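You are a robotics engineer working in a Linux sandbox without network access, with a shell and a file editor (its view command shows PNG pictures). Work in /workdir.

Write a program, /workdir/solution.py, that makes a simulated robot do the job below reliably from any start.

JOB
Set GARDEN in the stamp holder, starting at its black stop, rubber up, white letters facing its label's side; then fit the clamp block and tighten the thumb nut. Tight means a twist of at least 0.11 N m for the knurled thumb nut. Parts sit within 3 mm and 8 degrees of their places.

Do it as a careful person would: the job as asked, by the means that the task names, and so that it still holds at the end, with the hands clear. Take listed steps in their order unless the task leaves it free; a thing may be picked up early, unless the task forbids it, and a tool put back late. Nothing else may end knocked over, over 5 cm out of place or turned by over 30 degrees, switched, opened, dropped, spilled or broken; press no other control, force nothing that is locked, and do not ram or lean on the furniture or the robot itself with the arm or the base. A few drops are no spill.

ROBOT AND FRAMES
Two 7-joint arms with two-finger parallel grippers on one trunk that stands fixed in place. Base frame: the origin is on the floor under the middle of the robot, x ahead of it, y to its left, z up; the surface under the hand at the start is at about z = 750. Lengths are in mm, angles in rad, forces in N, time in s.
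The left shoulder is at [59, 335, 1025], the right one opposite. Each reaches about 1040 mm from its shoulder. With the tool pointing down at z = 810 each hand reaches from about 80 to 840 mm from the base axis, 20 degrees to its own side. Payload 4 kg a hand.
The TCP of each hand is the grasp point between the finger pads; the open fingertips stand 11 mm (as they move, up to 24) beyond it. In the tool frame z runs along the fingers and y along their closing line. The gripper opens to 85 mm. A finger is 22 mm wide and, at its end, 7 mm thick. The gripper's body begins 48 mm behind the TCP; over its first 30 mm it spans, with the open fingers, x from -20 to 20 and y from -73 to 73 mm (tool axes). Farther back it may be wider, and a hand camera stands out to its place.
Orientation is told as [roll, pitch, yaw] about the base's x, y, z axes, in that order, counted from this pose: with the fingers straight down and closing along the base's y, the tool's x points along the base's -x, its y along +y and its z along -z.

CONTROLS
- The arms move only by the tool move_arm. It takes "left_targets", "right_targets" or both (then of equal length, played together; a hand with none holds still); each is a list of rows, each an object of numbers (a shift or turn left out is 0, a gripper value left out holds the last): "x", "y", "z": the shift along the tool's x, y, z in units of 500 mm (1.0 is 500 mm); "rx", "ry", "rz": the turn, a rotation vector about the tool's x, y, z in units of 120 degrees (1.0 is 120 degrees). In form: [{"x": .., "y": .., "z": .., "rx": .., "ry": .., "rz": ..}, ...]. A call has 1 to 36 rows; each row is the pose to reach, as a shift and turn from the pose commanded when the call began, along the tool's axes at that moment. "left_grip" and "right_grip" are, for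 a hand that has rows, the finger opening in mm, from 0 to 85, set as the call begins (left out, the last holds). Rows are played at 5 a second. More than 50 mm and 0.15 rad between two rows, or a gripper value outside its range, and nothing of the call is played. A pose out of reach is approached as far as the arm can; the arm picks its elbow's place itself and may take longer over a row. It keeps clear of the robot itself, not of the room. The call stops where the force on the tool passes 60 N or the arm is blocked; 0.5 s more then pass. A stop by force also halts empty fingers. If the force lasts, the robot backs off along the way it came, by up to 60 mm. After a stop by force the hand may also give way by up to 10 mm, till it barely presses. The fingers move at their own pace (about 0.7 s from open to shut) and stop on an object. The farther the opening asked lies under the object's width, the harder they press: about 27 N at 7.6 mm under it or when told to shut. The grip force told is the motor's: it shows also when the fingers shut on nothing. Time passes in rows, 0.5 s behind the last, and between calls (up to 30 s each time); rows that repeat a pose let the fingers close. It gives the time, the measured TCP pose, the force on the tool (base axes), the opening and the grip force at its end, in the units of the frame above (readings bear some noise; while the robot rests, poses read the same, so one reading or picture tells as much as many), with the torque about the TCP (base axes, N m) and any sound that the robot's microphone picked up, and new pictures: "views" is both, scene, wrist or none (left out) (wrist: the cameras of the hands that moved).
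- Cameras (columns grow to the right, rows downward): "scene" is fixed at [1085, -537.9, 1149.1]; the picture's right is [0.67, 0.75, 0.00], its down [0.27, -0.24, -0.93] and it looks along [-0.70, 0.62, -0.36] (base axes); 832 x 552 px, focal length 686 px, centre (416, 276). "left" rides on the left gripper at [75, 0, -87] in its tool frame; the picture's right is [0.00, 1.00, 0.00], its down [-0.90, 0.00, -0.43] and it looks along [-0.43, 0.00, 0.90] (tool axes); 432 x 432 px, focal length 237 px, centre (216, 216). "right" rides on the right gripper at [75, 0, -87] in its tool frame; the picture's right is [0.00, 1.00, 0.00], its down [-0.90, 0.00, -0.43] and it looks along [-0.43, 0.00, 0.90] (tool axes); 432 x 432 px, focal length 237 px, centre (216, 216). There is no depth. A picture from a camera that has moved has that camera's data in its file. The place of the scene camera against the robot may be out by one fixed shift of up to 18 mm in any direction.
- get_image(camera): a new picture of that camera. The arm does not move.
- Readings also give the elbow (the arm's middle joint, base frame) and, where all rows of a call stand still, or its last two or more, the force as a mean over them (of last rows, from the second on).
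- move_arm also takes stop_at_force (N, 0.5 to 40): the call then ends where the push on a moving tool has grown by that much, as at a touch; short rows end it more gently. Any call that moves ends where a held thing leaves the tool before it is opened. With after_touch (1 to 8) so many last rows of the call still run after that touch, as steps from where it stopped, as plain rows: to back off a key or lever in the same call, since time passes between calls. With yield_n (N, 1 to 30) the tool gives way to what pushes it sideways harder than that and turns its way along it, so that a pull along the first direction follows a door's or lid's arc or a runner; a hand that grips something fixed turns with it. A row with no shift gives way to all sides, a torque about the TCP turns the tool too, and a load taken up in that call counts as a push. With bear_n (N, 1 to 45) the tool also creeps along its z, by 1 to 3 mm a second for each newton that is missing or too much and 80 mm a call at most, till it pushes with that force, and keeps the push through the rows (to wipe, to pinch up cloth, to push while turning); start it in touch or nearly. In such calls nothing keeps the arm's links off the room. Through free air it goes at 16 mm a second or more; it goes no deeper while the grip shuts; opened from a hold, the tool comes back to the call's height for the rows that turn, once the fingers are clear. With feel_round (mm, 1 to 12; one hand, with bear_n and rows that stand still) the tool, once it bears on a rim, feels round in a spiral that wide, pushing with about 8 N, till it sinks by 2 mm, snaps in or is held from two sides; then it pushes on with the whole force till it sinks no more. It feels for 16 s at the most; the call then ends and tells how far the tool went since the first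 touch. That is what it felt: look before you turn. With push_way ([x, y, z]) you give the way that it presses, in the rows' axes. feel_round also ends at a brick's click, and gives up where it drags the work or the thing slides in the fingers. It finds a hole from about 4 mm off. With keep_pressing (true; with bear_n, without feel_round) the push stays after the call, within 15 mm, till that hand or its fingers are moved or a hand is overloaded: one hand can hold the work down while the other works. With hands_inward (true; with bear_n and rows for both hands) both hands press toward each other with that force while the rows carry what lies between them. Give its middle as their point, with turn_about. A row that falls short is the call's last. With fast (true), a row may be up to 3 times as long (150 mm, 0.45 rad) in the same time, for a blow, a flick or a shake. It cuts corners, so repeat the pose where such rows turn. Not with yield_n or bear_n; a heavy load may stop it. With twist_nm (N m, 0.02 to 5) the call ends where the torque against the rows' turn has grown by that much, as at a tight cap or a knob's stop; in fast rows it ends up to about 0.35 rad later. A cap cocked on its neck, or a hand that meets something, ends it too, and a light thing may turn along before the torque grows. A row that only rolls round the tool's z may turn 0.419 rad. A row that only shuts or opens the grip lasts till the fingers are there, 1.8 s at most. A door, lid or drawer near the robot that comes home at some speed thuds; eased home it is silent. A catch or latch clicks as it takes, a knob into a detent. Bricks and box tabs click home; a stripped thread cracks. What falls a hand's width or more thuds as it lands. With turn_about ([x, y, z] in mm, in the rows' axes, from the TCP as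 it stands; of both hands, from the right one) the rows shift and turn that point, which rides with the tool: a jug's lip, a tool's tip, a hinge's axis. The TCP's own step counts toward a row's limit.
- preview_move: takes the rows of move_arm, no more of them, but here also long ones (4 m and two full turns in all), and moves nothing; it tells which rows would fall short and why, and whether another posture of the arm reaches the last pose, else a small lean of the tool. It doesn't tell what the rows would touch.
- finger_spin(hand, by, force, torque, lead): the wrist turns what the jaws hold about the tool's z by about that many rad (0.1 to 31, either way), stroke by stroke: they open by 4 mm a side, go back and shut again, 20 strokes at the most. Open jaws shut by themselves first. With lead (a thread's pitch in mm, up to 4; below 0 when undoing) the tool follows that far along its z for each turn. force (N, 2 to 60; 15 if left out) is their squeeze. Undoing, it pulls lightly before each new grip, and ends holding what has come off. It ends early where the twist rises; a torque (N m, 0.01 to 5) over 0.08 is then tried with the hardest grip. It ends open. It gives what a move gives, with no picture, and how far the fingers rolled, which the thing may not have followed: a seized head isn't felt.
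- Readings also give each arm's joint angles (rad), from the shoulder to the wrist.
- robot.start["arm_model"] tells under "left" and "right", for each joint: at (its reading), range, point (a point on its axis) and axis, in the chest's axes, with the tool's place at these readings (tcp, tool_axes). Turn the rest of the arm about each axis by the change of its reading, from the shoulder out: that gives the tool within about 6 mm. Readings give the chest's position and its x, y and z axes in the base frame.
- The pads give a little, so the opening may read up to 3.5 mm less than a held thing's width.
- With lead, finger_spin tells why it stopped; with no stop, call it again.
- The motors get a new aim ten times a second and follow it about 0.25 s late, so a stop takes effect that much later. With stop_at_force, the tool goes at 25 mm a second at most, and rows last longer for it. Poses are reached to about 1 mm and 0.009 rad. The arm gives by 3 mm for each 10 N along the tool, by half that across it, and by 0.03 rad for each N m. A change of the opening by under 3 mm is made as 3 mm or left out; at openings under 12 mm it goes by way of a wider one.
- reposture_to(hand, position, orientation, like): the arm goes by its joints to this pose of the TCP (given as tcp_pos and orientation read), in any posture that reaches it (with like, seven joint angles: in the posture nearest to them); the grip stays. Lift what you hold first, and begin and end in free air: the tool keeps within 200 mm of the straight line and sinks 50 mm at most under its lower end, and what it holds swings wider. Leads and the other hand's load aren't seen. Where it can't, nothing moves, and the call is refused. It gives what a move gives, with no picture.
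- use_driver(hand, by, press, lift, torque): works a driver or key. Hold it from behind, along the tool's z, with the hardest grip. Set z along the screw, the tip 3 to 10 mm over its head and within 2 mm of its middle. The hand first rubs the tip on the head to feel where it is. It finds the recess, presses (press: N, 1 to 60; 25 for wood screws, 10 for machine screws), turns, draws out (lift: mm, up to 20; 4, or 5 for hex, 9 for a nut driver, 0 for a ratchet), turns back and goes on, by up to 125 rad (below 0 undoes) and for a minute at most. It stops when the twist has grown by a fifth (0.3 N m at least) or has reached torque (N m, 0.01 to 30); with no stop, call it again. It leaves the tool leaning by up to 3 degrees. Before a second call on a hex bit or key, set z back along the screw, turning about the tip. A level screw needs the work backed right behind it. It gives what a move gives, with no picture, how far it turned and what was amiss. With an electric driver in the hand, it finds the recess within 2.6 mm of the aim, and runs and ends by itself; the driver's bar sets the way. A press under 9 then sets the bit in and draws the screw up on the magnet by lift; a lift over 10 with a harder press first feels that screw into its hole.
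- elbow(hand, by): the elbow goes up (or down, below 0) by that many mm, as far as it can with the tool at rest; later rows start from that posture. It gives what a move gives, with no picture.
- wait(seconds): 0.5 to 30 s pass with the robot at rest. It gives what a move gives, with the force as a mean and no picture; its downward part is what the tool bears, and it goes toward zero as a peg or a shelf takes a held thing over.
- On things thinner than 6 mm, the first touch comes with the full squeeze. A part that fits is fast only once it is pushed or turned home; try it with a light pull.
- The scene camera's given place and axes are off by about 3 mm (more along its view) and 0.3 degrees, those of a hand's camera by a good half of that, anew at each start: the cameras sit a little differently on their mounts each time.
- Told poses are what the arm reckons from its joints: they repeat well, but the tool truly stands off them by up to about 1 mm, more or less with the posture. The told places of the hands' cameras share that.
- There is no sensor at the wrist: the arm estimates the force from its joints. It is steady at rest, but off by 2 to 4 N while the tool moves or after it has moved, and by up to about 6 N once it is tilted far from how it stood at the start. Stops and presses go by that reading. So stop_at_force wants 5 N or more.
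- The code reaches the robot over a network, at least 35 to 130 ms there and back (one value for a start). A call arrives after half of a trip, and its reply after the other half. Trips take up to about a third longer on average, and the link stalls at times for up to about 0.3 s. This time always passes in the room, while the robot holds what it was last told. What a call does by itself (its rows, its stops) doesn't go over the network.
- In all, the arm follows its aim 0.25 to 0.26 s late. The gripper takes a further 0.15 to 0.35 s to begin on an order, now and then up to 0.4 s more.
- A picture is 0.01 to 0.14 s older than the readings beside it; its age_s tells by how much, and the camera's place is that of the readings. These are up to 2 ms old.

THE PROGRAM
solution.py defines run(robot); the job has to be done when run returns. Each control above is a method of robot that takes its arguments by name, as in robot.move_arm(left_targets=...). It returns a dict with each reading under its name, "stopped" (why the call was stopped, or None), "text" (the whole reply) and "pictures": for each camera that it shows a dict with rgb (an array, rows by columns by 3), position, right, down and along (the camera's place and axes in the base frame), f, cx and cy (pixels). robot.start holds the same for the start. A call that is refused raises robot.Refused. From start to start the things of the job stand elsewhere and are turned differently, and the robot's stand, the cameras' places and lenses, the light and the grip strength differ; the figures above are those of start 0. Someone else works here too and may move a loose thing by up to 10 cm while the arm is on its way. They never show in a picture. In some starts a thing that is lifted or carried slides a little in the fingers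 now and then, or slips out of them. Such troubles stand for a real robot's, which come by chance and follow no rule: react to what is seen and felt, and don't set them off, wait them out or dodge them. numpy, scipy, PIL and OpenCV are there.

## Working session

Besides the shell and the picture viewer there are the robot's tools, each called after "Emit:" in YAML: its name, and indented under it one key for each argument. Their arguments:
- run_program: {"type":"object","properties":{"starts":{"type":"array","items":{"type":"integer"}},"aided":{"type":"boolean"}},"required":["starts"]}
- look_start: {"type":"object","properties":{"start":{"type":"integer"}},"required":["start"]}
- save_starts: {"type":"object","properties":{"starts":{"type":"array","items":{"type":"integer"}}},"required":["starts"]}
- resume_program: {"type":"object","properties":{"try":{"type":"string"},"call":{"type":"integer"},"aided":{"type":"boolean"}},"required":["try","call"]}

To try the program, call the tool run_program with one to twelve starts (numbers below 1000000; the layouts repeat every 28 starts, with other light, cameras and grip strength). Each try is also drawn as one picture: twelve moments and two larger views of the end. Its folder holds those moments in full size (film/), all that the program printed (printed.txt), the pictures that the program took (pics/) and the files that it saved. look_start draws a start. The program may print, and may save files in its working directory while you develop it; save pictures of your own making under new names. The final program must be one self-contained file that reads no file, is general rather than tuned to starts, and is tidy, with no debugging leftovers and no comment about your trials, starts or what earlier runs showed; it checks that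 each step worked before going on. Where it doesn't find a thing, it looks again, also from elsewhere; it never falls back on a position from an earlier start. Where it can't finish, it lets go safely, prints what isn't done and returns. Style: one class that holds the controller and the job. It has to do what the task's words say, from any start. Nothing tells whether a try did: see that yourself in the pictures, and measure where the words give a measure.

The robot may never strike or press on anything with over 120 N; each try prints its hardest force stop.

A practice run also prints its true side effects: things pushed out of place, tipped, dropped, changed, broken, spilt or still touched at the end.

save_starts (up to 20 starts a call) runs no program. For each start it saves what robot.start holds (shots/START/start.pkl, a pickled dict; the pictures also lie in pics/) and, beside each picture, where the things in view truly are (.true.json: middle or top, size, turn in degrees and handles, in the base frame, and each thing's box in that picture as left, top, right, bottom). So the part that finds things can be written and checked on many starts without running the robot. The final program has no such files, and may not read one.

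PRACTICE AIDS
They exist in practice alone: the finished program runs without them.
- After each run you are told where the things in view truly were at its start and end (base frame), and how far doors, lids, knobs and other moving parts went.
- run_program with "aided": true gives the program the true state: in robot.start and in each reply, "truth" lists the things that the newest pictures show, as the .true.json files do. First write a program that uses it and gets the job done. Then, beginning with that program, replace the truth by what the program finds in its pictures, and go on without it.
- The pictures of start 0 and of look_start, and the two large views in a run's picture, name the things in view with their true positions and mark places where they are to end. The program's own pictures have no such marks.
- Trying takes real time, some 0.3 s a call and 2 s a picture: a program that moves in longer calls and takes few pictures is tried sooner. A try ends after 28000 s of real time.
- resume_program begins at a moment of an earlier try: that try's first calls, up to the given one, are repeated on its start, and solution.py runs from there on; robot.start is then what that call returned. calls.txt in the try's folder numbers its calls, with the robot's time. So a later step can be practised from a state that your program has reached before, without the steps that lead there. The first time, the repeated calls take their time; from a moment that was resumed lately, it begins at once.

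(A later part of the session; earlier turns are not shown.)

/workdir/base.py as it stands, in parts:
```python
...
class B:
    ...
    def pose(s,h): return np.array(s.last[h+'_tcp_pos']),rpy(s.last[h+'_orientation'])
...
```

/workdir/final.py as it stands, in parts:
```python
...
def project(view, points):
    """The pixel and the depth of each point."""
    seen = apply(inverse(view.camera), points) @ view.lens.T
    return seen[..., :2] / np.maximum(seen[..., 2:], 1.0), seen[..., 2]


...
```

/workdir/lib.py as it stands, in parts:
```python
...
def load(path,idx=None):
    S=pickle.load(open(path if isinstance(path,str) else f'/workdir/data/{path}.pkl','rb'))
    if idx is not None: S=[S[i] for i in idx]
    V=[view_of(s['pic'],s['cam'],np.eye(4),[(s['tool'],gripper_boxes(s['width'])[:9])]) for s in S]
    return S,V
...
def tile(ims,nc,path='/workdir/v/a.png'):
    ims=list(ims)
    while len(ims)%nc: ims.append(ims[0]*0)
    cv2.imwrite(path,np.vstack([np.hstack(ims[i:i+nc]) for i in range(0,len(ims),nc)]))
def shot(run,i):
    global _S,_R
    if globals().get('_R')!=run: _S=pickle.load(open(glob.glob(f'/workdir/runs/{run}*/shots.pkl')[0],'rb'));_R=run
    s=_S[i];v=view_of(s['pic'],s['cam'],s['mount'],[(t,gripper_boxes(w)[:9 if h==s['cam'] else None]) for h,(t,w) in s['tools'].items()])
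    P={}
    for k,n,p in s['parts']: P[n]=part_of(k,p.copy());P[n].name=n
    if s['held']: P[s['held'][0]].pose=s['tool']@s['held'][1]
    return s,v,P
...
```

```bash
cd /workdir && cat src/c_vision.py src/d_find.py
```

```text
# -------------------------------------------------------------------------------------- pictures

def project(view, points):
    """The pixel and the depth of each point."""
    seen = apply(inverse(view.camera), points) @ view.lens.T
    return seen[..., :2] / np.maximum(seen[..., 2:], 1.0), seen[..., 2]


def sample(image, pixels):
    """The image's values at an array of pixels."""
    count = pixels.size // 2
    where = np.resize(pixels.astype(np.float32), (count // 64 + 1, 64, 2))
    values = cv2.remap(image, where, None, cv2.INTER_LINEAR, borderMode=cv2.BORDER_CONSTANT)
    return values.reshape((-1,) + image.shape[2:])[:count].reshape(pixels.shape[:-1] + image.shape[2:])


def cover(view, pose, boxes):
    """The mask of the pixels that some boxes cover."""
    mask = np.zeros(view.rgb.shape[:2], np.uint8)
    for box in apply(pose, corners(boxes)):
        pixels, depth = project(view, box)
        if depth.min() > 1:
            cv2.fillConvexPoly(mask, cv2.convexHull(pixels.round().astype(np.int32)), 1)
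    return mask


def edge_layers(logs):
    """For each direction, how plainly an edge runs that way at each pixel, from 0 to 1."""
    dx, dy = (cv2.Sobel(logs, -1, *order, scale=0.125) for order in ((1, 0), (0, 1)))
    even, odd = (cv2.GaussianBlur(part.sum(2), (0, 0), 0.8) for part in (dy * dy - dx * dx, -2 * dx * dy))
    layers = []
    for angle in np.arange(BINS) * 2 * np.pi / BINS:
        along = np.sqrt(np.maximum(even * np.cos(angle) + odd * np.sin(angle) - 0.3 * np.hypot(even, odd), 0))
        layers.append(np.clip((along - 0.012) / (along + 0.04), 0, 1).astype(np.float32))
    return layers


def view_of(picture, hand, mount, grippers):
    """A picture with its camera and its layers of colours and edges; grippers are masked out."""
    axes = Rotation.from_matrix(np.transpose([picture[key] for key in ("right", "down", "along")]))
    view = SimpleNamespace(
        hand=hand, rgb=picture["rgb"].astype(np.float32),
        camera=pose_of(picture["position"], axes.as_matrix()) @ mount,
        lens=np.array([[picture["f"], 0, picture["cx"] - 0.5], [0, picture["f"], picture["cy"] - 0.5],
                       [0, 0, 1]]))
    hidden = sum((cover(view, tool, boxes) for tool, boxes in grippers), np.zeros(view.rgb.shape[:2]))
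    view.free = cv2.erode(np.uint8(hidden == 0), np.ones((5, 5)), borderValue=0).astype(np.float32)
    red, green, blue = view.rgb.transpose(2, 0, 1)
    mat = view.rgb[(green > 1.2 * red) & (green > 1.1 * blue) & (green > 45)]
    if len(mat) > 2000:
        view.rgb *= np.float32(MAT / np.median(mat, 0))
    smooth = cv2.GaussianBlur(view.rgb, (0, 0), 0.7)
    logs = np.log(smooth + 12)
    a, b = logs[..., 0] - logs[..., 1], logs[..., 1] - logs[..., 2]
    colours = [np.minimum(1, 1.5 * np.exp(-0.5 * ((a - a0) / da) ** 2 - 0.5 * ((b - b0) / db) ** 2))
               for a0, b0, da, db in COLOURS.values()]
    colours += [np.clip((115 - smooth.max(2)) / 45, 0, 1) * (1 - colours[0]), 1 - colours[0]]
    edges = edge_layers(logs)
    disc = cv2.getStructuringElement(cv2.MORPH_ELLIPSE, (5, 5))
    view.colours, view.sharp = np.float16(colours), np.float16(edges)
    view.wide = np.float16([cv2.blur(cv2.dilate(layer, disc), (3, 3)) for layer in edges])
    return view


def evidence(model, poses, views, sharp=False, masks=None):
    """For each pose, how well edges and colours match the views, and how much of it they show.

    Edges are summed by the way they run, so that long ones cannot make up for the others.
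    """
    count = len(model.points)
    ways = np.where(np.abs(model.tangents).max(1) > 0.99, np.abs(model.tangents).argmax(1), 2)
    groups = np.eye(4, dtype=np.float32)[np.r_[ways, np.full(len(model.spots), 3)]]
    found, shown = np.zeros((2, len(poses), 4))
    points = np.r_[model.points, model.spots, model.points + model.tangents]
    points = np.c_[points, np.ones(len(points))].T.astype(np.float32)
    normals = np.r_[model.normals[:, 0], model.normals[:, 1], model.facing]
    offsets = (normals * np.r_[model.points, model.points, model.spots]).sum(1)
    for view, mask in zip(views, masks or itertools.repeat(True)):
        height, width = view.free.shape
        pixels, depth = project(view, poses[:, :3, 3])
        margin = np.abs(model.boxes).max() * view.lens[0, 0] / np.maximum(depth, 1)
        near = np.flatnonzero((depth > 40) & (np.abs(pixels - view.lens[:2, 2]).max(1) < width / 2 + margin))
        for some in np.array_split(near, len(near) // 1500 + 1) if len(near) else ():
            seen = (view.lens @ inverse(view.camera)[:3] @ poses[some]).astype(np.float32) @ points
            u, v = (seen[:, k] / np.maximum(seen[:, 2], 1) for k in (0, 1))
            way = cv2.phase(u[:, -count:] - u[:, :count], v[:, -count:] - v[:, :count])
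            cell = ((v[:, :-count] + 0.5).clip(0, height - 1).astype(np.int32) * width
                    + (u[:, :-count] + 0.5).clip(0, width - 1).astype(np.int32))
            eye = np.einsum("nji,nj->ni", poses[some, :3, :3], view.camera[:3, 3] - poses[some, :3, 3])
            faces = (eye @ normals.T - offsets) / np.linalg.norm(eye, axis=1)[:, None]
            one, two, front = np.split(faces, (count, 2 * count), axis=1)
            weight = np.c_[np.where(model.smooth, one * two < 0, np.maximum(one, two) > 0.12), front > 0.2]
            weight = (weight & mask) * view.free.take(cell) * np.float32(np.minimum(1, (230 / depth[some, None]) ** 2))
            layers = (way * (BINS / np.pi) + 0.5).astype(np.int32) % BINS
            edges = (view.sharp if sharp else view.wide).take(layers * (height * width) + cell[:, :count])
            colours = view.colours.take(model.layers * (height * width) + cell[:, count:])
            found[some] += (np.c_[edges, colours] * weight) @ groups
            shown[some] += weight @ groups
    overall = found[:, :3].sum(1) / (shown[:, :3].sum(1) + 3)
    weakest = ((found[:, :3] + 3 * overall[:, None]) / (shown[:, :3] + 3)).min(1)
    return (overall + weakest) / 2, found[:, 3] / (shown[:, 3] + 1), shown[:, :3].sum(1)


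# ---------------------------------------------------------------------------------- finding parts

def half_extent(kind, axes, direction):
    """How far a part with these axes reaches from its middle in a direction."""
    local = np.einsum("...ji,...j->...i", axes, direction) * solid(kind)[1]
    if kind == "nut":
        return np.hypot(local[..., 0], local[..., 1]) + np.abs(local[..., 2])
    return np.abs(local).sum(-1)


def past_edge(board, places):
    """How far places lie outside the board, and the way out over its nearest edge."""
    local = (places[..., :2] - board[:2, 3]) @ board[:2, :2]
    over = np.abs(local) - BOARD_SIZE[:2] / 2
    out = np.sign(local) * (np.arange(2) == over.argmax(-1)[..., None])
    return over.max(-1), out @ board[:3, :2].T


def settle(kind, board, places, axes):
    """The poses of parts at rest: on the board, on the table, or tipped over the board's edge."""
    over, out = past_edge(board, places)
    reach = half_extent(kind, axes, out)
    tipped = (over > 0) & (over < reach)
    tilt = np.arcsin(np.where(tipped, np.minimum(BOARD_SIZE[2] / np.maximum(over + reach, 1), 0.5), 0))
    ground = np.where(over <= 0, BOARD_Z, np.where(tipped, BOARD_Z - over * np.sin(tilt), TABLE_Z))
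    lean = Rotation.from_rotvec(np.cross(Z, out) * tilt[:, None]).as_matrix()
    return pose_of(np.c_[places, ground] + lean[:, :, 2] * half_extent(kind, axes, Z)[..., None], lean @ axes)


def level(kind, pose):
    """The part's axes, turned the shortest way till it stands on a face."""
    axes = pose[:3, :3]
    if kind == "nut" and abs(axes[2, 2]) < 0.7:
        lean = swing(axes[:, 2], axes[:, 2] * (1, 1, 0))
    else:
        up = np.abs(axes[2]).argmax()
        lean = swing(axes[:, up] * np.sign(axes[2, up]), Z)
    return Rotation.from_rotvec(lean).as_matrix() @ axes


def in_sight(view, points, part, others):
    """Which points of a part are in the picture and not hidden by a gripper or another part."""
    pixels, depth = project(view, points)
    shown = (depth > 40) & (sample(view.free, pixels) > 0.99)
    for other in others:
        if other is not part and other.kind != "board" and shown.any():
            back = inverse(other.pose)
            shown &= ~crosses(apply(back, points), apply(back, view.camera[:3, 3]), other.model.boxes)
    return shown


def edge_matches(part, view, others, reach):
    """The part's edge samples that a view shows, the edges found near them, and their weights."""
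    model, eye = part.model, apply(inverse(part.pose), view.camera[:3, 3])
    faces = np.einsum("nkj,nj->nk", model.normals, unit(eye - model.points))
    points = apply(part.pose, model.points)
    shown = np.where(model.smooth, faces.prod(1) < 0, faces.max(1) > 0.12)
    shown &= in_sight(view, points, part, others) & ~crosses(model.points, eye, model.boxes)
    if shown.sum() < 5:
        return None
    pixels = project(view, points[shown])[0]
    along = unit(project(view, points[shown] + model.tangents[shown] @ part.pose[:3, :3].T)[0] - pixels)
    across = along[:, ::-1] * (1, -1)
    steps = np.arange(-reach - 1, reach + 1.01, 0.5)
    strip = (pixels[:, None, None] + steps[:, None, None] * across[:, None, None]
             + np.arange(-1.5, 2)[:, None] * along[:, None, None])
    profile = sample(view.rgb, strip).mean(2)
    change = profile[:, 2:] - profile[:, :-2]
    slope = np.abs(change @ (1, -1, 0)) if part.kind == "board" else np.linalg.norm(change, axis=2)
    before, middle, after, steps = slope[:, :-2], slope[:, 1:-1], slope[:, 2:], steps[2:-2]
    peaks = np.sqrt(middle) * ((middle > before) & (middle >= after)) * np.exp(-(steps / reach) ** 2)
    best = np.arange(len(peaks)), peaks.argmax(1)
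    bend = np.minimum(before[best] - 2 * middle[best] + after[best], -1e-6)
    offset = steps[best[1]] + (0.25 * (before[best] - after[best]) / bend).clip(-0.5, 0.5)
    weight = (peaks[best] > 0) * np.clip((middle[best] - 3) / (6 + 0.08 * profile.mean((1, 2))), 0, 1)
    return points[shown], across, offset, weight


def prior_of(part, play, axes=np.eye(3)):
    """A part's present pose as a belief: play is in mm along the axes and round them at its rim."""
    return part.pose, axes, np.array(play) / np.repeat([1, np.linalg.norm(solid(part.kind)[1])], 3)


def adjust(parts, priors, views, others=(), reaches=(2.5, 1.5, 1.5), mounts=None):
    """Moves parts till their edges lie on those in the views; with mounts, the cameras as well."""
    size = 6 * (len(parts) + len(views) + len(HANDS))
    slack = np.tile((0.4, 0.4, 0.4, 0.0015, 0.0015, 0.0015), len(views))
    slack = np.r_[slack, np.tile((2, 2, 2, 0.005, 0.005, 0.005), len(HANDS)) * (1 if mounts else 1e-3)]
    for reach in reaches:
        matrix, vector, blocks = np.zeros((size, size)), np.zeros(size), []
        for (i, part), (j, view) in itertools.product(enumerate(parts), enumerate(views)):
            matches = edge_matches(part, view, [*parts, *others], reach)
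            if matches is None:
                continue
            points, across, offset, weight = matches
            seen = apply(inverse(view.camera), points)
            gain = np.c_[across, -(across * seen[:, :2]).sum(1) / seen[:, 2]] * view.lens[0, 0] / seen[:, 2:]
            pull = gain @ view.camera[:3, :3].T
            by_camera = -np.c_[gain, np.cross(seen, gain)]
            rows = np.c_[pull, np.cross(points - part.pose[:3, 3], pull), by_camera, by_camera]
            slots = np.array([i, len(parts) + j, len(parts) + len(views) + HANDS.index(view.hand)])
            blocks.append(((6 * slots[:, None] + np.arange(6)).ravel(), rows, offset, weight))
        for i, (part, (rest, axes, spread)) in enumerate(zip(parts, priors)):
            error = np.r_[rest[:3, 3] - part.pose[:3, 3], untwist(rest @ inverse(part.pose))[3:]]
            rows = np.kron(np.eye(2), axes.T) / spread[:, None]
            matrix[6 * i:6 * i + 6, 6 * i:6 * i + 6] = rows.T @ rows
            vector[6 * i:6 * i + 6] = rows.T @ rows @ error
        cameras = np.arange(6 * len(parts), size)
        matrix[cameras, cameras] = slack ** -2
        if mounts:
            vector[-12:] = -np.concatenate([untwist(mounts[hand]) for hand in HANDS]) * slack[-12:] ** -2
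        step = np.zeros(size)
        for scale in (0.6 * reach, 0.3 * reach, 0.25 * reach):
            full_matrix, full_vector = matrix.copy(), vector.copy()
            for slots, rows, offset, weight in blocks:
                trust = weight / (1 + ((offset - rows @ step[slots]) / scale) ** 2) / 0.6 ** 2
                full_matrix[np.ix_(slots, slots)] += rows.T @ (rows * trust[:, None])
                full_vector[slots] += rows.T @ (offset * trust)
            step = np.linalg.solve(full_matrix, full_vector)
        step = step.reshape(-1, 6)
        for part, six in zip(parts, step):
            part.pose = pose_of(part.pose[:3, 3] + six[:3], twist(six)[:3, :3] @ part.pose[:3, :3])
        for hand, six in zip(HANDS, step[-2:]) if mounts else ():
            mounts[hand] = mounts[hand] @ twist(six)
            for view in views:
                if view.hand == hand:
                    view.camera = view.camera @ twist(six)


# The ways a part can rest: its axes, the range of its heading and the step to search it with.
ON_SIDE = turn(X, np.pi / 2)
RESTS = {"block": ((np.eye(3), 90, 15), (ON_SIDE @ ON_SIDE, 90, 15), (ON_SIDE, 360, 12)),
         "clamp": ((np.eye(3), 180, 7.5), (ON_SIDE, 180, 7.5)),
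         "nut": ((np.eye(3), 1, 1), (ON_SIDE, 180, 15)), "holder": ((np.eye(3), 360, 3),)}
TINTS = {"block": ("red", "wood", "dark"), "clamp": ("grey",), "nut": ("brass", "wood"),
         "holder": ("brown",)}
# How freely a fit may move a part, by where it is: in mm along some axes and round them at its rim.
LOOSE = (3, 3, 2.5, 2.5, 2.5, 3)
RESTING = (3, 3, 0.2, 0.08, 0.08, 3)
IN_CHANNEL = (1.5, 0.4, 0.2, 0.1, 0.1, 0.3)
ON_STUD = (0.4, 0.4, 3, 0.1, 0.1, 0.1)
IN_FINGERS = (2, 1, 0.5, 0.1, 1, 0.1)


def match(model, poses, views, samples=None, **how):
    """How well the views bear out each pose, from 0 to 1; fewer samples give a quick guess."""
    model = SimpleNamespace(**{name: rows[:samples] for name, rows in vars(model).items()})
    edges, colours, _ = evidence(model, poses, views, **how)
    return edges * (0.25 + 0.75 * colours)


def sight_masks(part, views, others):
    """For each view, which of a part's samples are hidden neither by itself nor by anything else."""
    points = np.r_[part.model.points, part.model.spots]
    return [in_sight(view, apply(part.pose, points), part, others)
            & ~crosses(points, apply(inverse(part.pose), view.camera[:3, 3]), part.model.boxes)
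            for view in views]


def rate(part, views, others):
    """Notes how well the views bear a part out, and how many of its edge samples they show.

    Its presence leans less on colours than its match does, since glare may wash them out.
    """
    edges, colours, shown = evidence(part.model, part.pose[None], views, True, sight_masks(part, views, others))
    part.match, part.presence = edges[0] * (0.25 + 0.75 * colours[0]), edges[0] * (0.6 + 0.4 * colours[0])
    part.shown = shown[0]


def fit(part, views, others, play, axes=np.eye(3), starts=None):
    """Fits a part within some play: by random trials that close in, then by its edges."""
    prior = rest, _, spread = prior_of(part, play, axes)
    masks = sight_masks(part, views, others) if starts is None else None
    poses = rest[None] if starts is None else starts
    noise = np.random.default_rng(0).normal(size=(4, 400, 6)) * spread * (np.array(play) > 0.5)
    for steps, scale, sharp in zip(noise, (1, 0.6, 0.35, 0.2), (False, False, True, True)):
        steps[:len(poses)] = 0
        poses = poses[np.arange(len(steps)) % len(poses)]
        poses = pose_of(poses[:, :3, 3] + scale * steps[:, :3] @ axes.T,
                        Rotation.from_rotvec(scale * steps[:, 3:] @ axes.T).as_matrix() @ poses[:, :3, :3])
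        away = (((poses[:, :3, 3] - rest[:3, 3]) @ axes / spread[:3]) ** 2).sum(1) * (starts is None)
        poses = poses[np.argsort(0.02 * away - match(part.model, poses, views, sharp=sharp, masks=masks))[:10]]
    part.pose = poses[0]
    adjust([part], [prior if starts is None else prior_of(part, play)], views, others)
    rate(part, views, others)


def lay_flat(part):
    """Puts a part squarely on the board or the table, if that is where it all but is."""
    axes = level(part.kind, part.pose)
    ground = part.pose[2, 3] - half_extent(part.kind, axes, Z)
    surface = BOARD_Z if ground > BOARD_Z - 4.5 else TABLE_Z
    lean = angle_between(axes[2], part.pose[2, :3])
    if abs(ground - surface) < 2.5 and lean < 1.8 / np.linalg.norm(solid(part.kind)[1, 1:]):
        part.pose = pose_of(part.pose[:3, 3] + (surface - ground) * Z, axes)


def likely_places(kind, board, views, places):
    """Those places where the views show the part's colours with edges nearby."""
    points = settle(kind, board, places, np.eye(3))[:, :3, 3] - (kind == "holder") * 6 * Z
    votes, seen = np.zeros(len(places)), np.zeros(len(places))
    for view in views:
        tint = np.float32(view.colours[[LAYERS.index(name) for name in TINTS[kind]]]).max(0)
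        busy = cv2.dilate(np.float32(view.wide).max(0), np.ones((25, 25))) > 0.25
        pixels, depth = project(view, points)
        layers = np.dstack([cv2.dilate(tint, np.ones((5, 5))) * busy * view.free, view.free])
        vote, free = sample(layers, pixels).T * ((depth > 40) & (depth < 400))
        votes, seen = votes + vote, seen + free
    return places[votes > 0.55 * seen + 0.01]


def within(part, places, margin):
    """Which places lie over a part, or within a margin of it."""
    points = np.concatenate([places[..., :2], np.full(places.shape[:-1] + (1,), part.pose[2, 3])], -1)
    local = (points - part.pose[:3, 3]) @ level(part.kind, part.pose)
    return (np.abs(local) < solid(part.kind)[1] + margin).all(-1)


def search(kind, model, board, views, places, others, count):
    """Up to so many separate parts of a kind near the places, fitted and ranked by their match."""
    holders = [other for other in others if other.kind == "holder"]
    on_holder = places[within(holders[0], places, 0)] if holders else places[:0]
    places = likely_places(kind, board, views, places)
    axes = np.concatenate([turn(Z, np.radians(np.arange(0, span, step))) @ rest
                           for rest, span, step in RESTS[kind]])
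    if not len(places):
        return []
    poses = [settle(kind, board, places.repeat(len(axes), 0), np.tile(axes, (len(places), 1, 1)))]
    for holder, floor in itertools.product(holders, (FLOOR_Z, RAIL_Z)):
        heights = holder.pose[2, 3] + floor + half_extent(kind, axes, Z)
        middles = np.c_[on_holder, np.zeros(len(on_holder))][:, None] + heights[:, None] * Z
        poses.append(pose_of(middles, axes).reshape(-1, 4, 4))
    poses = np.concatenate(poses)
    for other in others:
        poses = poses[~inside(other, poses[:, :3, 3], 3)]
    for samples, keep in ((16, 30000), (45, 3000), (None, 1500)):
        poses = poses[np.argsort(-match(model, poses, views, samples))[:keep]]
    found = []
    while len(poses) and len(found) < count:
        here = np.linalg.norm(poses[:, :2, 3] - poses[0, :2, 3], axis=1) < 14
        part = part_of(kind, poses[0], model)
        fit(part, views, others, LOOSE, starts=poses[here][:10])
        lay_flat(part)
        fit(part, views, others, RESTING)
        found.append(part)
        poses = poses[~here]
    return sorted(found, key=lambda part: -part.match)


def inside(part, points, margin=0.0):
    """Which points lie in a part, or within a margin of it."""
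    local = apply(inverse(part.pose), points)[..., None, :]
    return ((local > part.model.boxes[:, 0] - margin) & (local < part.model.boxes[:, 1] + margin)).all(-1).any(-1)


def credit(part, board):
    """How far to believe in a part that a search has turned up."""
    aloft = part.pose[2, 3] - half_extent(part.kind, part.pose[:3, :3], Z) > BOARD_Z + 3
    astray = max(past_edge(board, part.pose[:3, 3])[0] - 40, 0)
    return part.match * part.shown / (part.shown + 25) * (0.8 if aloft else 1) - astray / 800


def overlap(one, other):
    """Whether the core of either part lies in the other."""
    return any(inside(a, apply(b.pose, 0.5 * corners(b.model.boxes[:1])[0] + 0.5 * b.model.boxes[0].mean(0))).any()
               for a, b in ((one, other), (other, one)))


def find_board(views, near=None):
    """The board's best pose on a grid: all over the table, or close round an earlier guess."""
    if near is None:
        places = grid(np.arange(400, 900, 14.0), np.arange(-400, 400, 14.0))
        axes = turn(Z, np.radians(np.arange(0, 180, 4)))
    else:
        places = near[:2, 3] + grid(*[np.arange(-42, 43, 3.0)] * 2)
        axes = turn(Z, np.radians(np.arange(-7, 7.1, 0.7))) @ near[:3, :3]
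    poses = pose_of(np.insert(places, 2, (TABLE_Z + BOARD_Z) / 2, 1)[:, None], axes).reshape(-1, 4, 4)
    edges, colours, _ = evidence(MODELS["board"], poses, views)
    best = (colours + (0 if near is None else 0.3) * edges).argmax()
    board = part_of("board", poses[best])
    board.match = colours[best]
    return board


FACES = block_faces()


def read_block(part, view, others):
    """A view's votes for each of a block's eight turns and each letter."""
    votes = np.zeros((len(TURNS), len(LETTERS)))
    for (k, spin), (points, normal, patterns) in itertools.product(enumerate(TURNS), FACES):
        pose = part.pose @ spin
        points = apply(pose, points)
        facing = unit(view.camera[:3, 3] - points.mean((0, 1))) @ pose[:3, :3] @ normal
        if facing < 0.2 or not in_sight(view, points[3::7, 3::7].reshape(-1, 3), part, others).all():
            continue
        pixels, depth = project(view, points)
        rgb = sample(view.rgb, pixels) + 4
        windows = np.lib.stride_tricks.sliding_window_view(rgb[..., 0], (29, 29)).reshape(49, -1)
        likeness = np.maximum(standardised(windows) @ patterns.T, 0).max(0)
        red, green = rgb[5:-5, 5:-5, 0], rgb[5:-5, 5:-5, 1]
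        contrast = np.clip((red.std() / red.mean() - 0.16) * 10, -1, 1)
        detail = min(1.0, facing * (200 / depth.mean()) ** 2)
        votes[k] -= detail * max(contrast, 0) * np.log(1.05 - likeness ** 2)
        mark = np.clip(np.log(red.mean() / green.mean()) * 5 - 2.2, -1, 1) if normal[2] else contrast
        votes[k] += min(1.0, 3 * detail) * mark
    return votes


def name_blocks(blocks):
    """Gives each block the letter and the turn that the votes speak for, and notes how sure that is."""
    votes = np.array([block.votes.max(0) for block in blocks])
    rows, letters = linear_sum_assignment(-votes)
    for row, letter in zip(rows, letters):
        block, rival = blocks[row], votes.copy()
        rival[row, letter] = -1e3
        turns = np.argsort(-block.votes[:, letter])
        block.name = LETTERS[letter]
        block.sure_letter = votes[rows, letters].sum() - rival[linear_sum_assignment(-rival)].sum()
        block.sure_turn = block.votes[turns[0], letter] - block.votes[turns[1], letter]
        block.pose = block.pose @ TURNS[turns[0]]
        block.votes = block.votes[[np.abs(TURNS[turns[0]] @ spin - TURNS).sum((1, 2)).argmin() for spin in TURNS]]
```

```bash
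cd /workdir && export OMP_NUM_THREADS=1 && grep -n -i "nut" runs/020_start8*/log.txt | cut -c1-220 | head -60; grep -n -i "nut" runs/020_start21*/log.txt | cut -c1-220 | head -40; cat shots/8/pics/000_scene.true.json | python3 -c "
import json,sys
d=json.load(sys.stdin)
for t in (d if isinstance(d,list) else d.get('things',d)):
    if 'nut' in str(t): print(t)"
```

```text
13:  72.5      nut [ 667.8 -400.7  760.7] up [-0.25  0.97  0.  ] m0.37 n115 c0.31  TRUTH d=[-0.2  0.3  0.7] yaw 8.7/-172.0 tilt 90
77: 287.8      nut [ 667.6 -400.4  760.7] up [-0.25  0.97  0.  ] m0.37 n124 c0.30  TRUTH d=[-0.4  0.6  0.7] yaw 9.2/-172.0 tilt 90
144: 447.4      nut [ 667.8 -400.2  760.6] up [-0.25  0.97  0.  ] m0.43 n149 c0.37  TRUTH d=[-0.2  0.8  0.6] yaw 7.5/-172.0 tilt 90
184: 557.6 TAKE nut right lean 15 15 w 21.5 to [ 517. -301.  770.] last False cost 5.2
185: 562.2   refit nut shot 77 m0.67 n49 moved [-0.1 -0.1  0.8] -0.000 TRUTH d=[-0.2 -0.   0.6] yaw 7.7/-172.0 tilt 90
189: 577.5 TAKE nut left lean 55 35 w 21.5 to [ 559. -112.  765.] last False cost 2.8
190: 592.7   refit nut shot 78 m0.49 n49 moved [-0.   0.6  2. ] 0.000 TRUTH d=[-2.   0.6  0.7] yaw -126.5/-90.0 tilt 90
194: 613.1 TAKE nut right lean 0 0 w 21.5 to [640. -30. 796.] last True cost 0.0
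195: 626.1   refit nut shot 79 m0.65 n46 moved [ 0.8  0.1 -0. ] 0.000 TRUTH d=[-0.8 -0.3  0.3] yaw -150.0/143.0 tilt 180
199: 634.3   inhand nut m0.60 n47 shift [ 0.38 -0.23  0.2 ] rot [0.001, 0.006, -0.0] w 20.5 TRUTH d=[-0.3  0.1  1.1] yaw 106.9/174.0 tilt 180
202: 637.6   inhand nut m0.70 n47 shift [-0.22 -0.12  0.33] rot [0.001, -0.006, -0.0] w 20.5 TRUTH d=[-0.4 -0.3  0.2] yaw 107.4/175.0 tilt 179
206: 663.6   refit nut shot 82 m0.55 n47 moved [-0.1 -0.1 -5.6] -0.000 TRUTH d=[-0.8 -0.3  0.1] yaw 106.9/133.0 tilt 180
212: 677.7   refit nut shot 84 m0.55 n47 moved [ 0.2 -0.   1.4] -0.000 TRUTH d=[-0.9 -0.5  1.6] yaw 106.6/133.0 tilt 180
234:1162.7 TROUBLE the nut does not get tight 
247:1229.7      nut [639.3 -27.7 796.6] up [-0.  0.  1.] m0.55 n120 c0.36  TRUTH d=[0.3 0.3 0.6] yaw 106.6/157.0 tilt 180
254:1261.6   refit nut shot 96 m0.48 n47 moved [0.2 0.1 1.5] -0.000 TRUTH d=[-0.1 -0.2  2.2] yaw 106.4/157.0 tilt 180
276:1747.9 TROUBLE the nut does not get tight 
13:  66.5      nut [ 472.3 -243.6  760.7] up [-0.2   0.98 -0.  ] m0.58 n101 c0.46  TRUTH d=[ 0.3 -0.6  0.7] yaw 92.5/91.0 tilt 90
116: 347.9      nut [ 472.  -242.7  760.7] up [-0.2   0.98 -0.  ] m0.43 n80 c0.32  TRUTH d=[0.  0.3 0.7] yaw 92.7/91.0 tilt 90
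152: 424.7 TAKE nut left lean 19 15 w 21.5 to [ 557. -145.  770.] last False cost 5.7
153: 429.0   refit nut shot 60 m0.55 n49 moved [-0.5 -0.1 -0.8] 0.000 TRUTH d=[-0.8 -0.2  0.7] yaw 93.3/91.0 tilt 90
157: 444.4 TAKE nut left lean 55 35 w 21.5 to [568. -95. 765.] last False cost 3.2
158: 452.0   refit nut shot 61 m0.50 n48 moved [-0.   0.8  1. ] 0.000 TRUTH d=[-0.6 -1.1  0.7] yaw -100.4/121.0 tilt 90
162: 472.8 TAKE nut left lean 0 0 w 21.5 to [659.   6. 796.] last True cost 0.4
163: 479.8   refit nut shot 62 m0.62 n47 moved [ 0.2  1.2 -0. ] 0.000 TRUTH d=[ 0.1 -0.4  0.3] yaw -150.2/-39.0 tilt 0
167: 490.4   inhand nut m0.67 n47 shift [1.33 0.33 0.3 ] rot [-0.0, 0.014, 0.0] w 20.4 TRUTH d=[-0.4 -0.4  0.4] yaw 86.1/-162.0 tilt 0
170: 493.9   inhand nut m0.64 n47 shift [ 0.3  -0.04  0.12] rot [0.0, -0.005, 0.0] w 20.4 TRUTH d=[-0.7 -1.1  0.1] yaw 85.7/-163.0 tilt 0
174: 529.9   refit nut shot 65 m0.59 n47 moved [ 0.  -0.1 -1.3] -0.000 TRUTH d=[-0.5 -0.3 -0.8] yaw 86.1/157.0 tilt 0
180: 550.1   refit nut shot 67 m0.62 n47 moved [-0.1  0.2  0.2] -0.000 TRUTH d=[-0.   0.5 -0.7] yaw 85.7/157.0 tilt 0
201: 746.3   refit nut shot 69 m0.65 n82 moved [ 0.   0.1 -0.8] -0.000 TRUTH d=[-0.   0.6 -0.7] yaw 85.5/-174.0 tilt 0
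{'name': 'knurled thumb nut', 'centre': [668.0, -401.0, 760.0], 'size': [22.0, 22.0, 13.0], 'yaw': -172.0, 'tilt': 90, 'foot_top_z': [746.0, 775.0], 'box': [146, 347, 167, 368]}
```

```bash
cd /workdir && export OMP_NUM_THREADS=1 && cat > p7.py <<'E'
from lib import *
ims=[]
for run,idx in (('020_start8',[77,78,79,80,81,82]),('020_start21',[60,61,62,63,64,65])):
    for i in idx:
        s,v,P=shot(run,i)
        u=project(v,P['nut'].pose[:3,3])[0];r=26
        im=cv2.getRectSubPix(np.ascontiguousarray(s['pic']['rgb'][...,::-1]),(2*r,2*r),(float(u[0]),float(u[1])))
        ims.append(cv2.resize(im,None,fx=5,fy=5,interpolation=cv2.INTER_CUBIC))
tile(ims,6)
E
python3 p7.py
```

```text
(no output)
```

View /workdir/v/a.png

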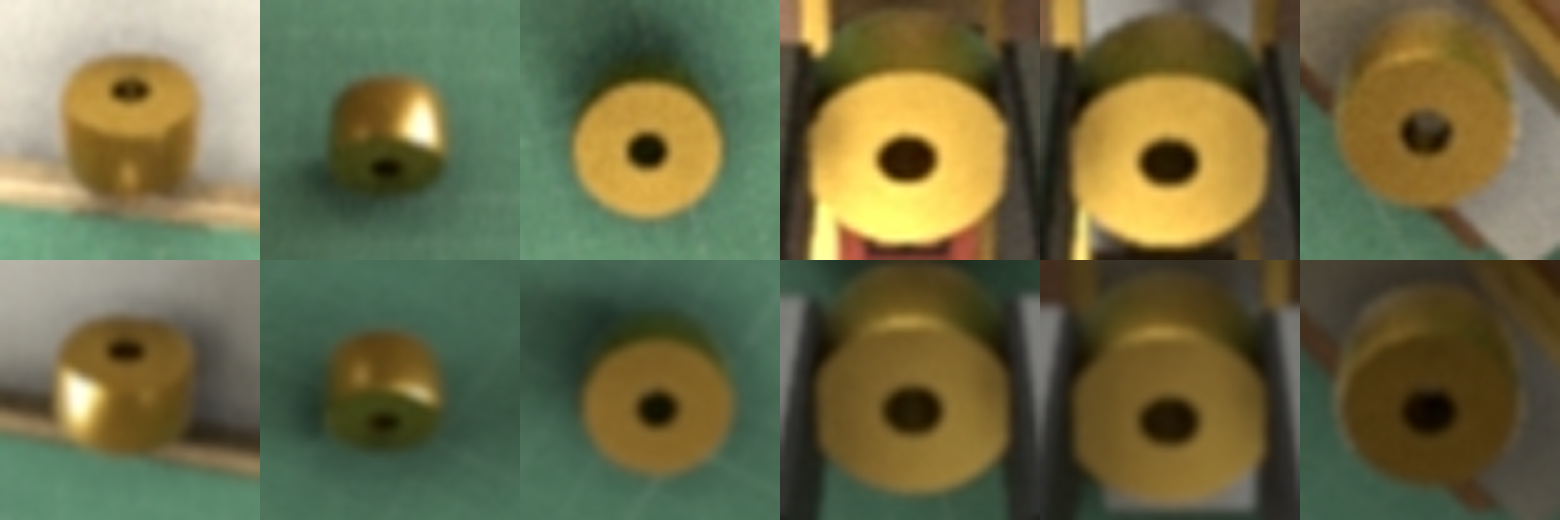

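```bash
cd /workdir && sed -n 194,222p runs/020_start8*/log.txt | cut -c1-330; echo; sed -n 162,200p runs/020_start21*/log.txt | cut -c1-330
```

```text
 613.1 TAKE nut right lean 0 0 w 21.5 to [640. -30. 796.] last True cost 0.0
 626.1   refit nut shot 79 m0.65 n46 moved [ 0.8  0.1 -0. ] 0.000 TRUTH d=[-0.8 -0.3  0.3] yaw -150.0/143.0 tilt 180
 629.2    play r 12 ok err [-0.2 -0.   1.1] [0.004, -0.006, -0.002] F [0.1, 1.4, 0.1] w 33.2  
 630.4    play r 1 ok err [ 0.   0.1 -1.4] [-0.002, 0.0, 0.0] F [0.5, 1.0, -0.4] w 20.5  
 634.3   refit holder shot 80 m0.57 n232 moved [2.2 0.4 0.1] 0.001 TRUTH d=[ 0.2  0.1 -0.1] yaw 107.1/107.0 tilt 0
 634.3   inhand nut m0.60 n47 shift [ 0.38 -0.23  0.2 ] rot [0.001, 0.006, -0.0] w 20.5 TRUTH d=[-0.3  0.1  1.1] yaw 106.9/174.0 tilt 180
 636.8    play r 4 ok err [-0.2 -0.1 -0.5] [0.001, 0.004, -0.005] F [1.4, 0.1, 1.2] w 20.5  
 637.6   refit holder shot 81 m0.61 n134 moved [-0.2  0.  -0. ] -0.003 TRUTH d=[ 0.2 -0.1 -0.1] yaw 106.9/107.0 tilt 0
 637.6   inhand nut m0.70 n47 shift [-0.22 -0.12  0.33] rot [0.001, -0.006, -0.0] w 20.5 TRUTH d=[-0.4 -0.3  0.2] yaw 107.4/175.0 tilt 179
 639.0    play r 3 ok err [-0.2 -0.   0.5] [0.002, 0.004, 0.001] F [0.1, 0.5, 0.3] w 20.5  
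 661.8   spin [639.5, -27.9, 820.6] [0.7, 0.3, 0.7] [0.02, 0.18, 0.05] fingers rolled: 6.999 | strokes: 3
 663.6   refit holder shot 82 m0.57 n244 moved [-0.1 -0.2 -0. ] 0.001 TRUTH d=[-0.5 -0.2 -0.2] yaw 106.9/107.0 tilt 0
 663.6   refit nut shot 82 m0.55 n47 moved [-0.1 -0.1 -5.6] -0.000 TRUTH d=[-0.8 -0.3  0.1] yaw 106.9/133.0 tilt 180
 663.6 TAKE holder right lean 25 25 w 44.0 to [657. -89. 779.] last  cost 0.0
 666.5   refit holder shot 83 m0.53 n199 moved [ 0.5  0.3 -0. ] -0.007 TRUTH d=[-1.   0.2 -0.2] yaw 106.5/107.0 tilt 0
 670.0    play r 14 ok err [ 0.  -0.   0.1] [-0.002, -0.001, 0.002] F [1.7, -0.5, 1.2] w 57.7  
 671.7    play r 1 ok err [-0.2 -0.2 -0. ] [0.001, -0.0, 0.001] F [0.9, 0.1, 1.0] w 44.0  
 677.7   refit holder shot 84 m0.55 n239 moved [-0.8  0.1  0.1] 0.002 TRUTH d=[-0.9 -0.6 -0.1] yaw 106.6/107.0 tilt 0
 677.7   refit nut shot 84 m0.55 n47 moved [ 0.2 -0.   1.4] -0.000 TRUTH d=[-0.9 -0.5  1.6] yaw 106.6/133.0 tilt 180
 679.6    play l 6 ok err [ 0.6  0.3 -0.2] [0.005, 0.001, -0.003] F [0.1, -1.7, -0.2] w 33.2  
 725.2   spin [639.1, -27.3, 818.5] [-0.2, -0.2, -0.8] [0.04, -0.17, 0.09] fingers rolled: 10.001 | strokes: 5
 726.0    play l 1 ok err [0.4 0.4 0.4] [0.005, -0.0, -0.002] F [0.6, -0.5, -1.0] w 31.6  
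 771.8   spin [639.4, -28.2, 816.9] [2.2, -1.9, -0.3] [0.2, 0.29, 0.08] fingers rolled: 10.001 | strokes: 5
 772.6    play l 1 ok err [-0.2  0.7  0.1] [0.002, 0.002, -0.0] F [1.8, -1.7, -0.1] w 31.6  
 817.4   spin [639.4, -27.7, 818.6] [0.1, -1.3, -2.6] [0.2, -0.15, 0.01] fingers rolled: 10.001 | strokes: 4
 818.2    play l 1 ok err [-0.7  0.2  0.1] [-0.002, 0.004, 0.0] F [0.6, -1.3, -2.5] w 31.6  
 863.8   spin [640.4, -27.3, 817.6] [-0.3, -1.9, -1.6] [0.26, -0.05, 0.11] fingers rolled: 10.001 | strokes: 4
 864.6    play l 1 ok err [-0.1  0.   0.6] [-0.005, 0.007, 0.0] F [0.6, -1.4, -0.5] w 31.6  
 920.0   spin [640.3, -27.8, 818.3] [0.0, -1.0, -0.3] [0.13, -0.09, 0.01] fingers rolled: 10.001 | strokes: 5

 472.8 TAKE nut left lean 0 0 w 21.5 to [659.   6. 796.] last True cost 0.4
 479.8   refit nut shot 62 m0.62 n47 moved [ 0.2  1.2 -0. ] 0.000 TRUTH d=[ 0.1 -0.4  0.3] yaw -150.2/-39.0 tilt 0
 482.9    play l 12 ok err [-0.4 -0.2  0.2] [-0.004, 0.0, 0.001] F [0.8, 1.0, 1.1] w 33.1  
 484.1    play l 1 ok err [ 0.2  0.1 -1.3] [-0.0, -0.0, -0.0] F [1.0, 0.7, 1.2] w 20.4  
 490.4   refit holder shot 63 m0.59 n155 moved [ 0.5 -0.3  0.1] 0.001 TRUTH d=[ 0.1 -0.5 -0.3] yaw 85.9/86.0 tilt 0
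 490.4   inhand nut m0.67 n47 shift [1.33 0.33 0.3 ] rot [-0.0, 0.014, 0.0] w 20.4 TRUTH d=[-0.4 -0.4  0.4] yaw 86.1/-162.0 tilt 0
 493.1    play l 4 ok err [-0.2 -0.5 -0.3] [0.004, -0.003, 0.003] F [1.0, -0.1, 0.8] w 20.4  
 493.9   refit holder shot 64 m0.51 n142 moved [ 0.4  0.4 -0. ] 0.004 TRUTH d=[-0.3 -0.1 -0.3] yaw 86.2/86.0 tilt 0
 493.9   inhand nut m0.64 n47 shift [ 0.3  -0.04  0.12] rot [0.0, -0.005, 0.0] w 20.4 TRUTH d=[-0.7 -1.1  0.1] yaw 85.7/-163.0 tilt 0
 495.2    play l 3 ok err [ 0.3 -0.2 -1.4] [-0.001, 0.007, -0.001] F [1.8, -0.2, 3.8] w 20.4  
 528.1   spin [659.5, 8.2, 823.3] [2.0, 0.7, 0.0] [-0.21, 0.33, -0.12] fingers rolled: 6.999 | strokes: 4
 529.9   refit holder shot 65 m0.45 n245 moved [ 0.3  0.7 -0. ] -0.001 TRUTH d=[ 0.   0.2 -0.4] yaw 86.1/86.0 tilt 0
 529.9   refit nut shot 65 m0.59 n47 moved [ 0.  -0.1 -1.3] -0.000 TRUTH d=[-0.5 -0.3 -0.8] yaw 86.1/157.0 tilt 0
 529.9 TAKE holder right lean 25 25 w 44.0 to [654. -56. 779.] last  cost 0.0
 539.5   refit holder shot 66 m0.62 n194 moved [ 1.  -0.7 -0. ] -0.002 TRUTH d=[ 0.8  1.2 -0.4] yaw 86.0/86.0 tilt 0
 543.1    play r 14 ok err [-0.3  0.1  0.3] [-0.004, -0.0, -0.002] F [0.3, 0.3, -0.4] w 57.1  
 544.8    play r 1 ok err [-0.3  0.  -0.3] [0.0, 0.0, -0.0] F [0.0, 0.5, -0.4] w 43.9  
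 550.1   refit holder shot 67 m0.59 n232 moved [-0.9 -0.6  0. ] -0.005 TRUTH d=[ 0.3  0.2 -0.4] yaw 85.7/86.0 tilt 0
 550.1   refit nut shot 67 m0.62 n47 moved [-0.1  0.2  0.2] -0.000 TRUTH d=[-0.   0.5 -0.7] yaw 85.7/157.0 tilt 0
 552.2    play l 6 ok err [ 0.4 -0.4  0.4] [-0.002, -0.002, -0.003] F [1.6, 1.4, 0.5] w 34.3  
 598.4   spin [660.9, 7.3, 816.7] [-0.6, -0.8, 2.5] [0.11, -0.03, -0.17] fingers rolled: 10.001 | strokes: 5
 599.2    play l 1 ok err [ 0.6 -0.   0.4] [-0.0, -0.003, -0.0] F [-0.3, -0.5, 1.8] w 32.4  
 645.7   spin [660.6, 7.5, 816.1] [1.1, -0.1, 0.0] [0.05, 0.26, -0.08] fingers rolled: 10.001 | strokes: 5
 646.5    play l 1 ok err [ 0.1 -1.1 -0.4] [-0.0, -0.002, -0.0] F [1.4, -0.7, -0.2] w 32.4  
 692.1   spin [661.3, 7.5, 816.1] [1.7, -1.8, 1.8] [0.29, 0.31, -0.25] fingers rolled: 10.001 | strokes: 5
 693.0    play l 1 ok err [ 0.2 -0.4 -0.5] [0.006, -0.002, 0.0] F [2.1, -1.1, 2.5] w 31.7  
 707.7   spin [660.5, 6.7, 818.3] [2.7, -0.1, 1.8] [0.17, 0.42, 0.11] fingers rolled: 0.925 | strokes: 2 | stopped: the twist at the wrist rose to the torque asked for
 708.5    play l 1 ok err [ 0.   0.3 -0.1] [0.003, -0.002, -0.0] F [2.5, -0.5, 1.8] w 31.7  
 720.5   spin [660.1, 7.5, 818.3] [2.2, -0.4, 0.0] [0.05, 0.54, -0.16] fingers rolled: 0.0 | strokes: 2 | stopped: the twist at the wrist rose to the torque asked for
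 731.9   spin [660.0, 7.1, 818.5] [0.6, 0.3, 0.6] [0.02, 0.16, -0.28] fingers rolled: 0.035 | strokes: 2 | stopped: the twist at the wrist rose to the torque asked for
 740.2 PROOF
 746.3   refit holder shot 69 m0.65 n585 moved [-0.  -0.8  0.1] -0.003 TRUTH d=[ 0.1  1.1 -0.3] yaw 85.5/85.0 tilt 0
 746.3   refit G shot 69 m0.70 n59 moved [-0.2 -0.  -0. ] -0.001 TRUTH d=[-0.  -0.2  0.6] yaw 85.9/85.0 tilt 0
 746.3   refit A shot 69 m0.71 n61 moved [-0.3  0.  -0. ] -0.001 TRUTH d=[ 0.3 -0.4  0.6] yaw 85.8/85.0 tilt 0
 746.3   refit R shot 69 m0.63 n62 moved [-0.1  0.2  0. ] 0.001 TRUTH d=[ 1.  -0.1  0.6] yaw 86.2/85.0 tilt 0
 746.3   refit D shot 69 m0.65 n61 moved [ 0.1  0.2 -0. ] 0.001 TRUTH d=[ 0.5 -0.4  0.5] yaw 85.7/85.0 tilt 0
 746.3   refit E shot 69 m0.66 n61 moved [ 0.8 -0.   0. ] 0.002 TRUTH d=[0.4 0.1 0.6] yaw 86.1/85.0 tilt 0
 746.3   refit N shot 69 m0.63 n65 moved [0.2 0.1 0. ] -0.004 TRUTH d=[ 0.6 -0.3  0.5] yaw 85.3/85.0 tilt 0
 746.3   refit clamp shot 69 m0.46 n61 moved [-0.8  0.1  0. ] -0.000 TRUTH d=[ 0.1 -0.5  0.2] yaw 85.7/-94.0 tilt 0
```

```bash
cd /workdir && cat p6.py ed.py; grep -h -B1 " spin .*rolled: [67]\.[09]" runs/01[5-9]*/log.txt runs/020*/log.txt | grep play | cut -c1-150; ls runs | tail -12
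```

```text
from lib import *
import re
ims=[]
for run in sys.argv[1:]:
  L=open(glob.glob(f'runs/{run}*/log.txt')[0]).read();out=[];seen=set()
  for i,n in re.findall(r'refit holder shot (\d+).*\n.*inhand (\w+)',L):
    s,v,P=shot(run,int(i));p=P[n];b=s['held'][1];v.free[:]=1
    if n in seen: continue
    seen.add(n)
    fit(p,[v],[],IN_FINGERS,s['tool'][:3,:3]);e=inverse(s['tool'])@p.pose
    out.append('%s%s %.2f %s %.3f t%d'%(n[0],s['cam'][0],p.presence,(e-b)[:3,3].round(1),untwist(e@inverse(b))[4],s['truth'][n]['tilt']))
    if n in('G','E','clamp'): ims.append(crop(v,[p],p.pose[:3,3],50,4,False))
  print(run,' | '.join(out))
tile(ims[:12],4)
def sub(f,a,b,n=1):
    f='/workdir/src/'+{'a':'a_geom','b':'b_models','c':'c_vision','d':'d_find','e':'e_plan','f':'f_job'}[f]+'.py' if len(f)==1 else f
    s=open(f).read(); assert a in s,(f,a); open(f,'w').write(s.replace(a,b) if n==0 else s.replace(a,b,n))
 288.7    play r 3 ok err [-0.4  0.1 -0.9] [-0.003, 0.003, -0.001] F [0.8, 0.2, 2.2] w 22.0  
 369.9    play r 3 ok err [-0.5 -0.2 -0.9] [-0.001, 0.004, -0.001] F [-1.5, -0.9, 0.7] w 22.1  
 451.2    play r 3 ok err [-0.   0.4 -3.4] [-0.003, 0.003, -0.003] F [-0.4, -1.4, 3.9] w 20.4  
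 495.2    play l 3 ok err [ 0.3 -0.2 -1.4] [-0.001, 0.007, -0.001] F [1.8, -0.2, 3.8] w 20.4  
 639.0    play r 3 ok err [-0.2 -0.   0.5] [0.002, 0.004, 0.001] F [0.1, 0.5, 0.3] w 20.5  
015_start6
016_start6
017_start6
018_start0
018_start1
018_start14
018_start8
019_start0
020_start0
020_start14
020_start21
020_start8
```

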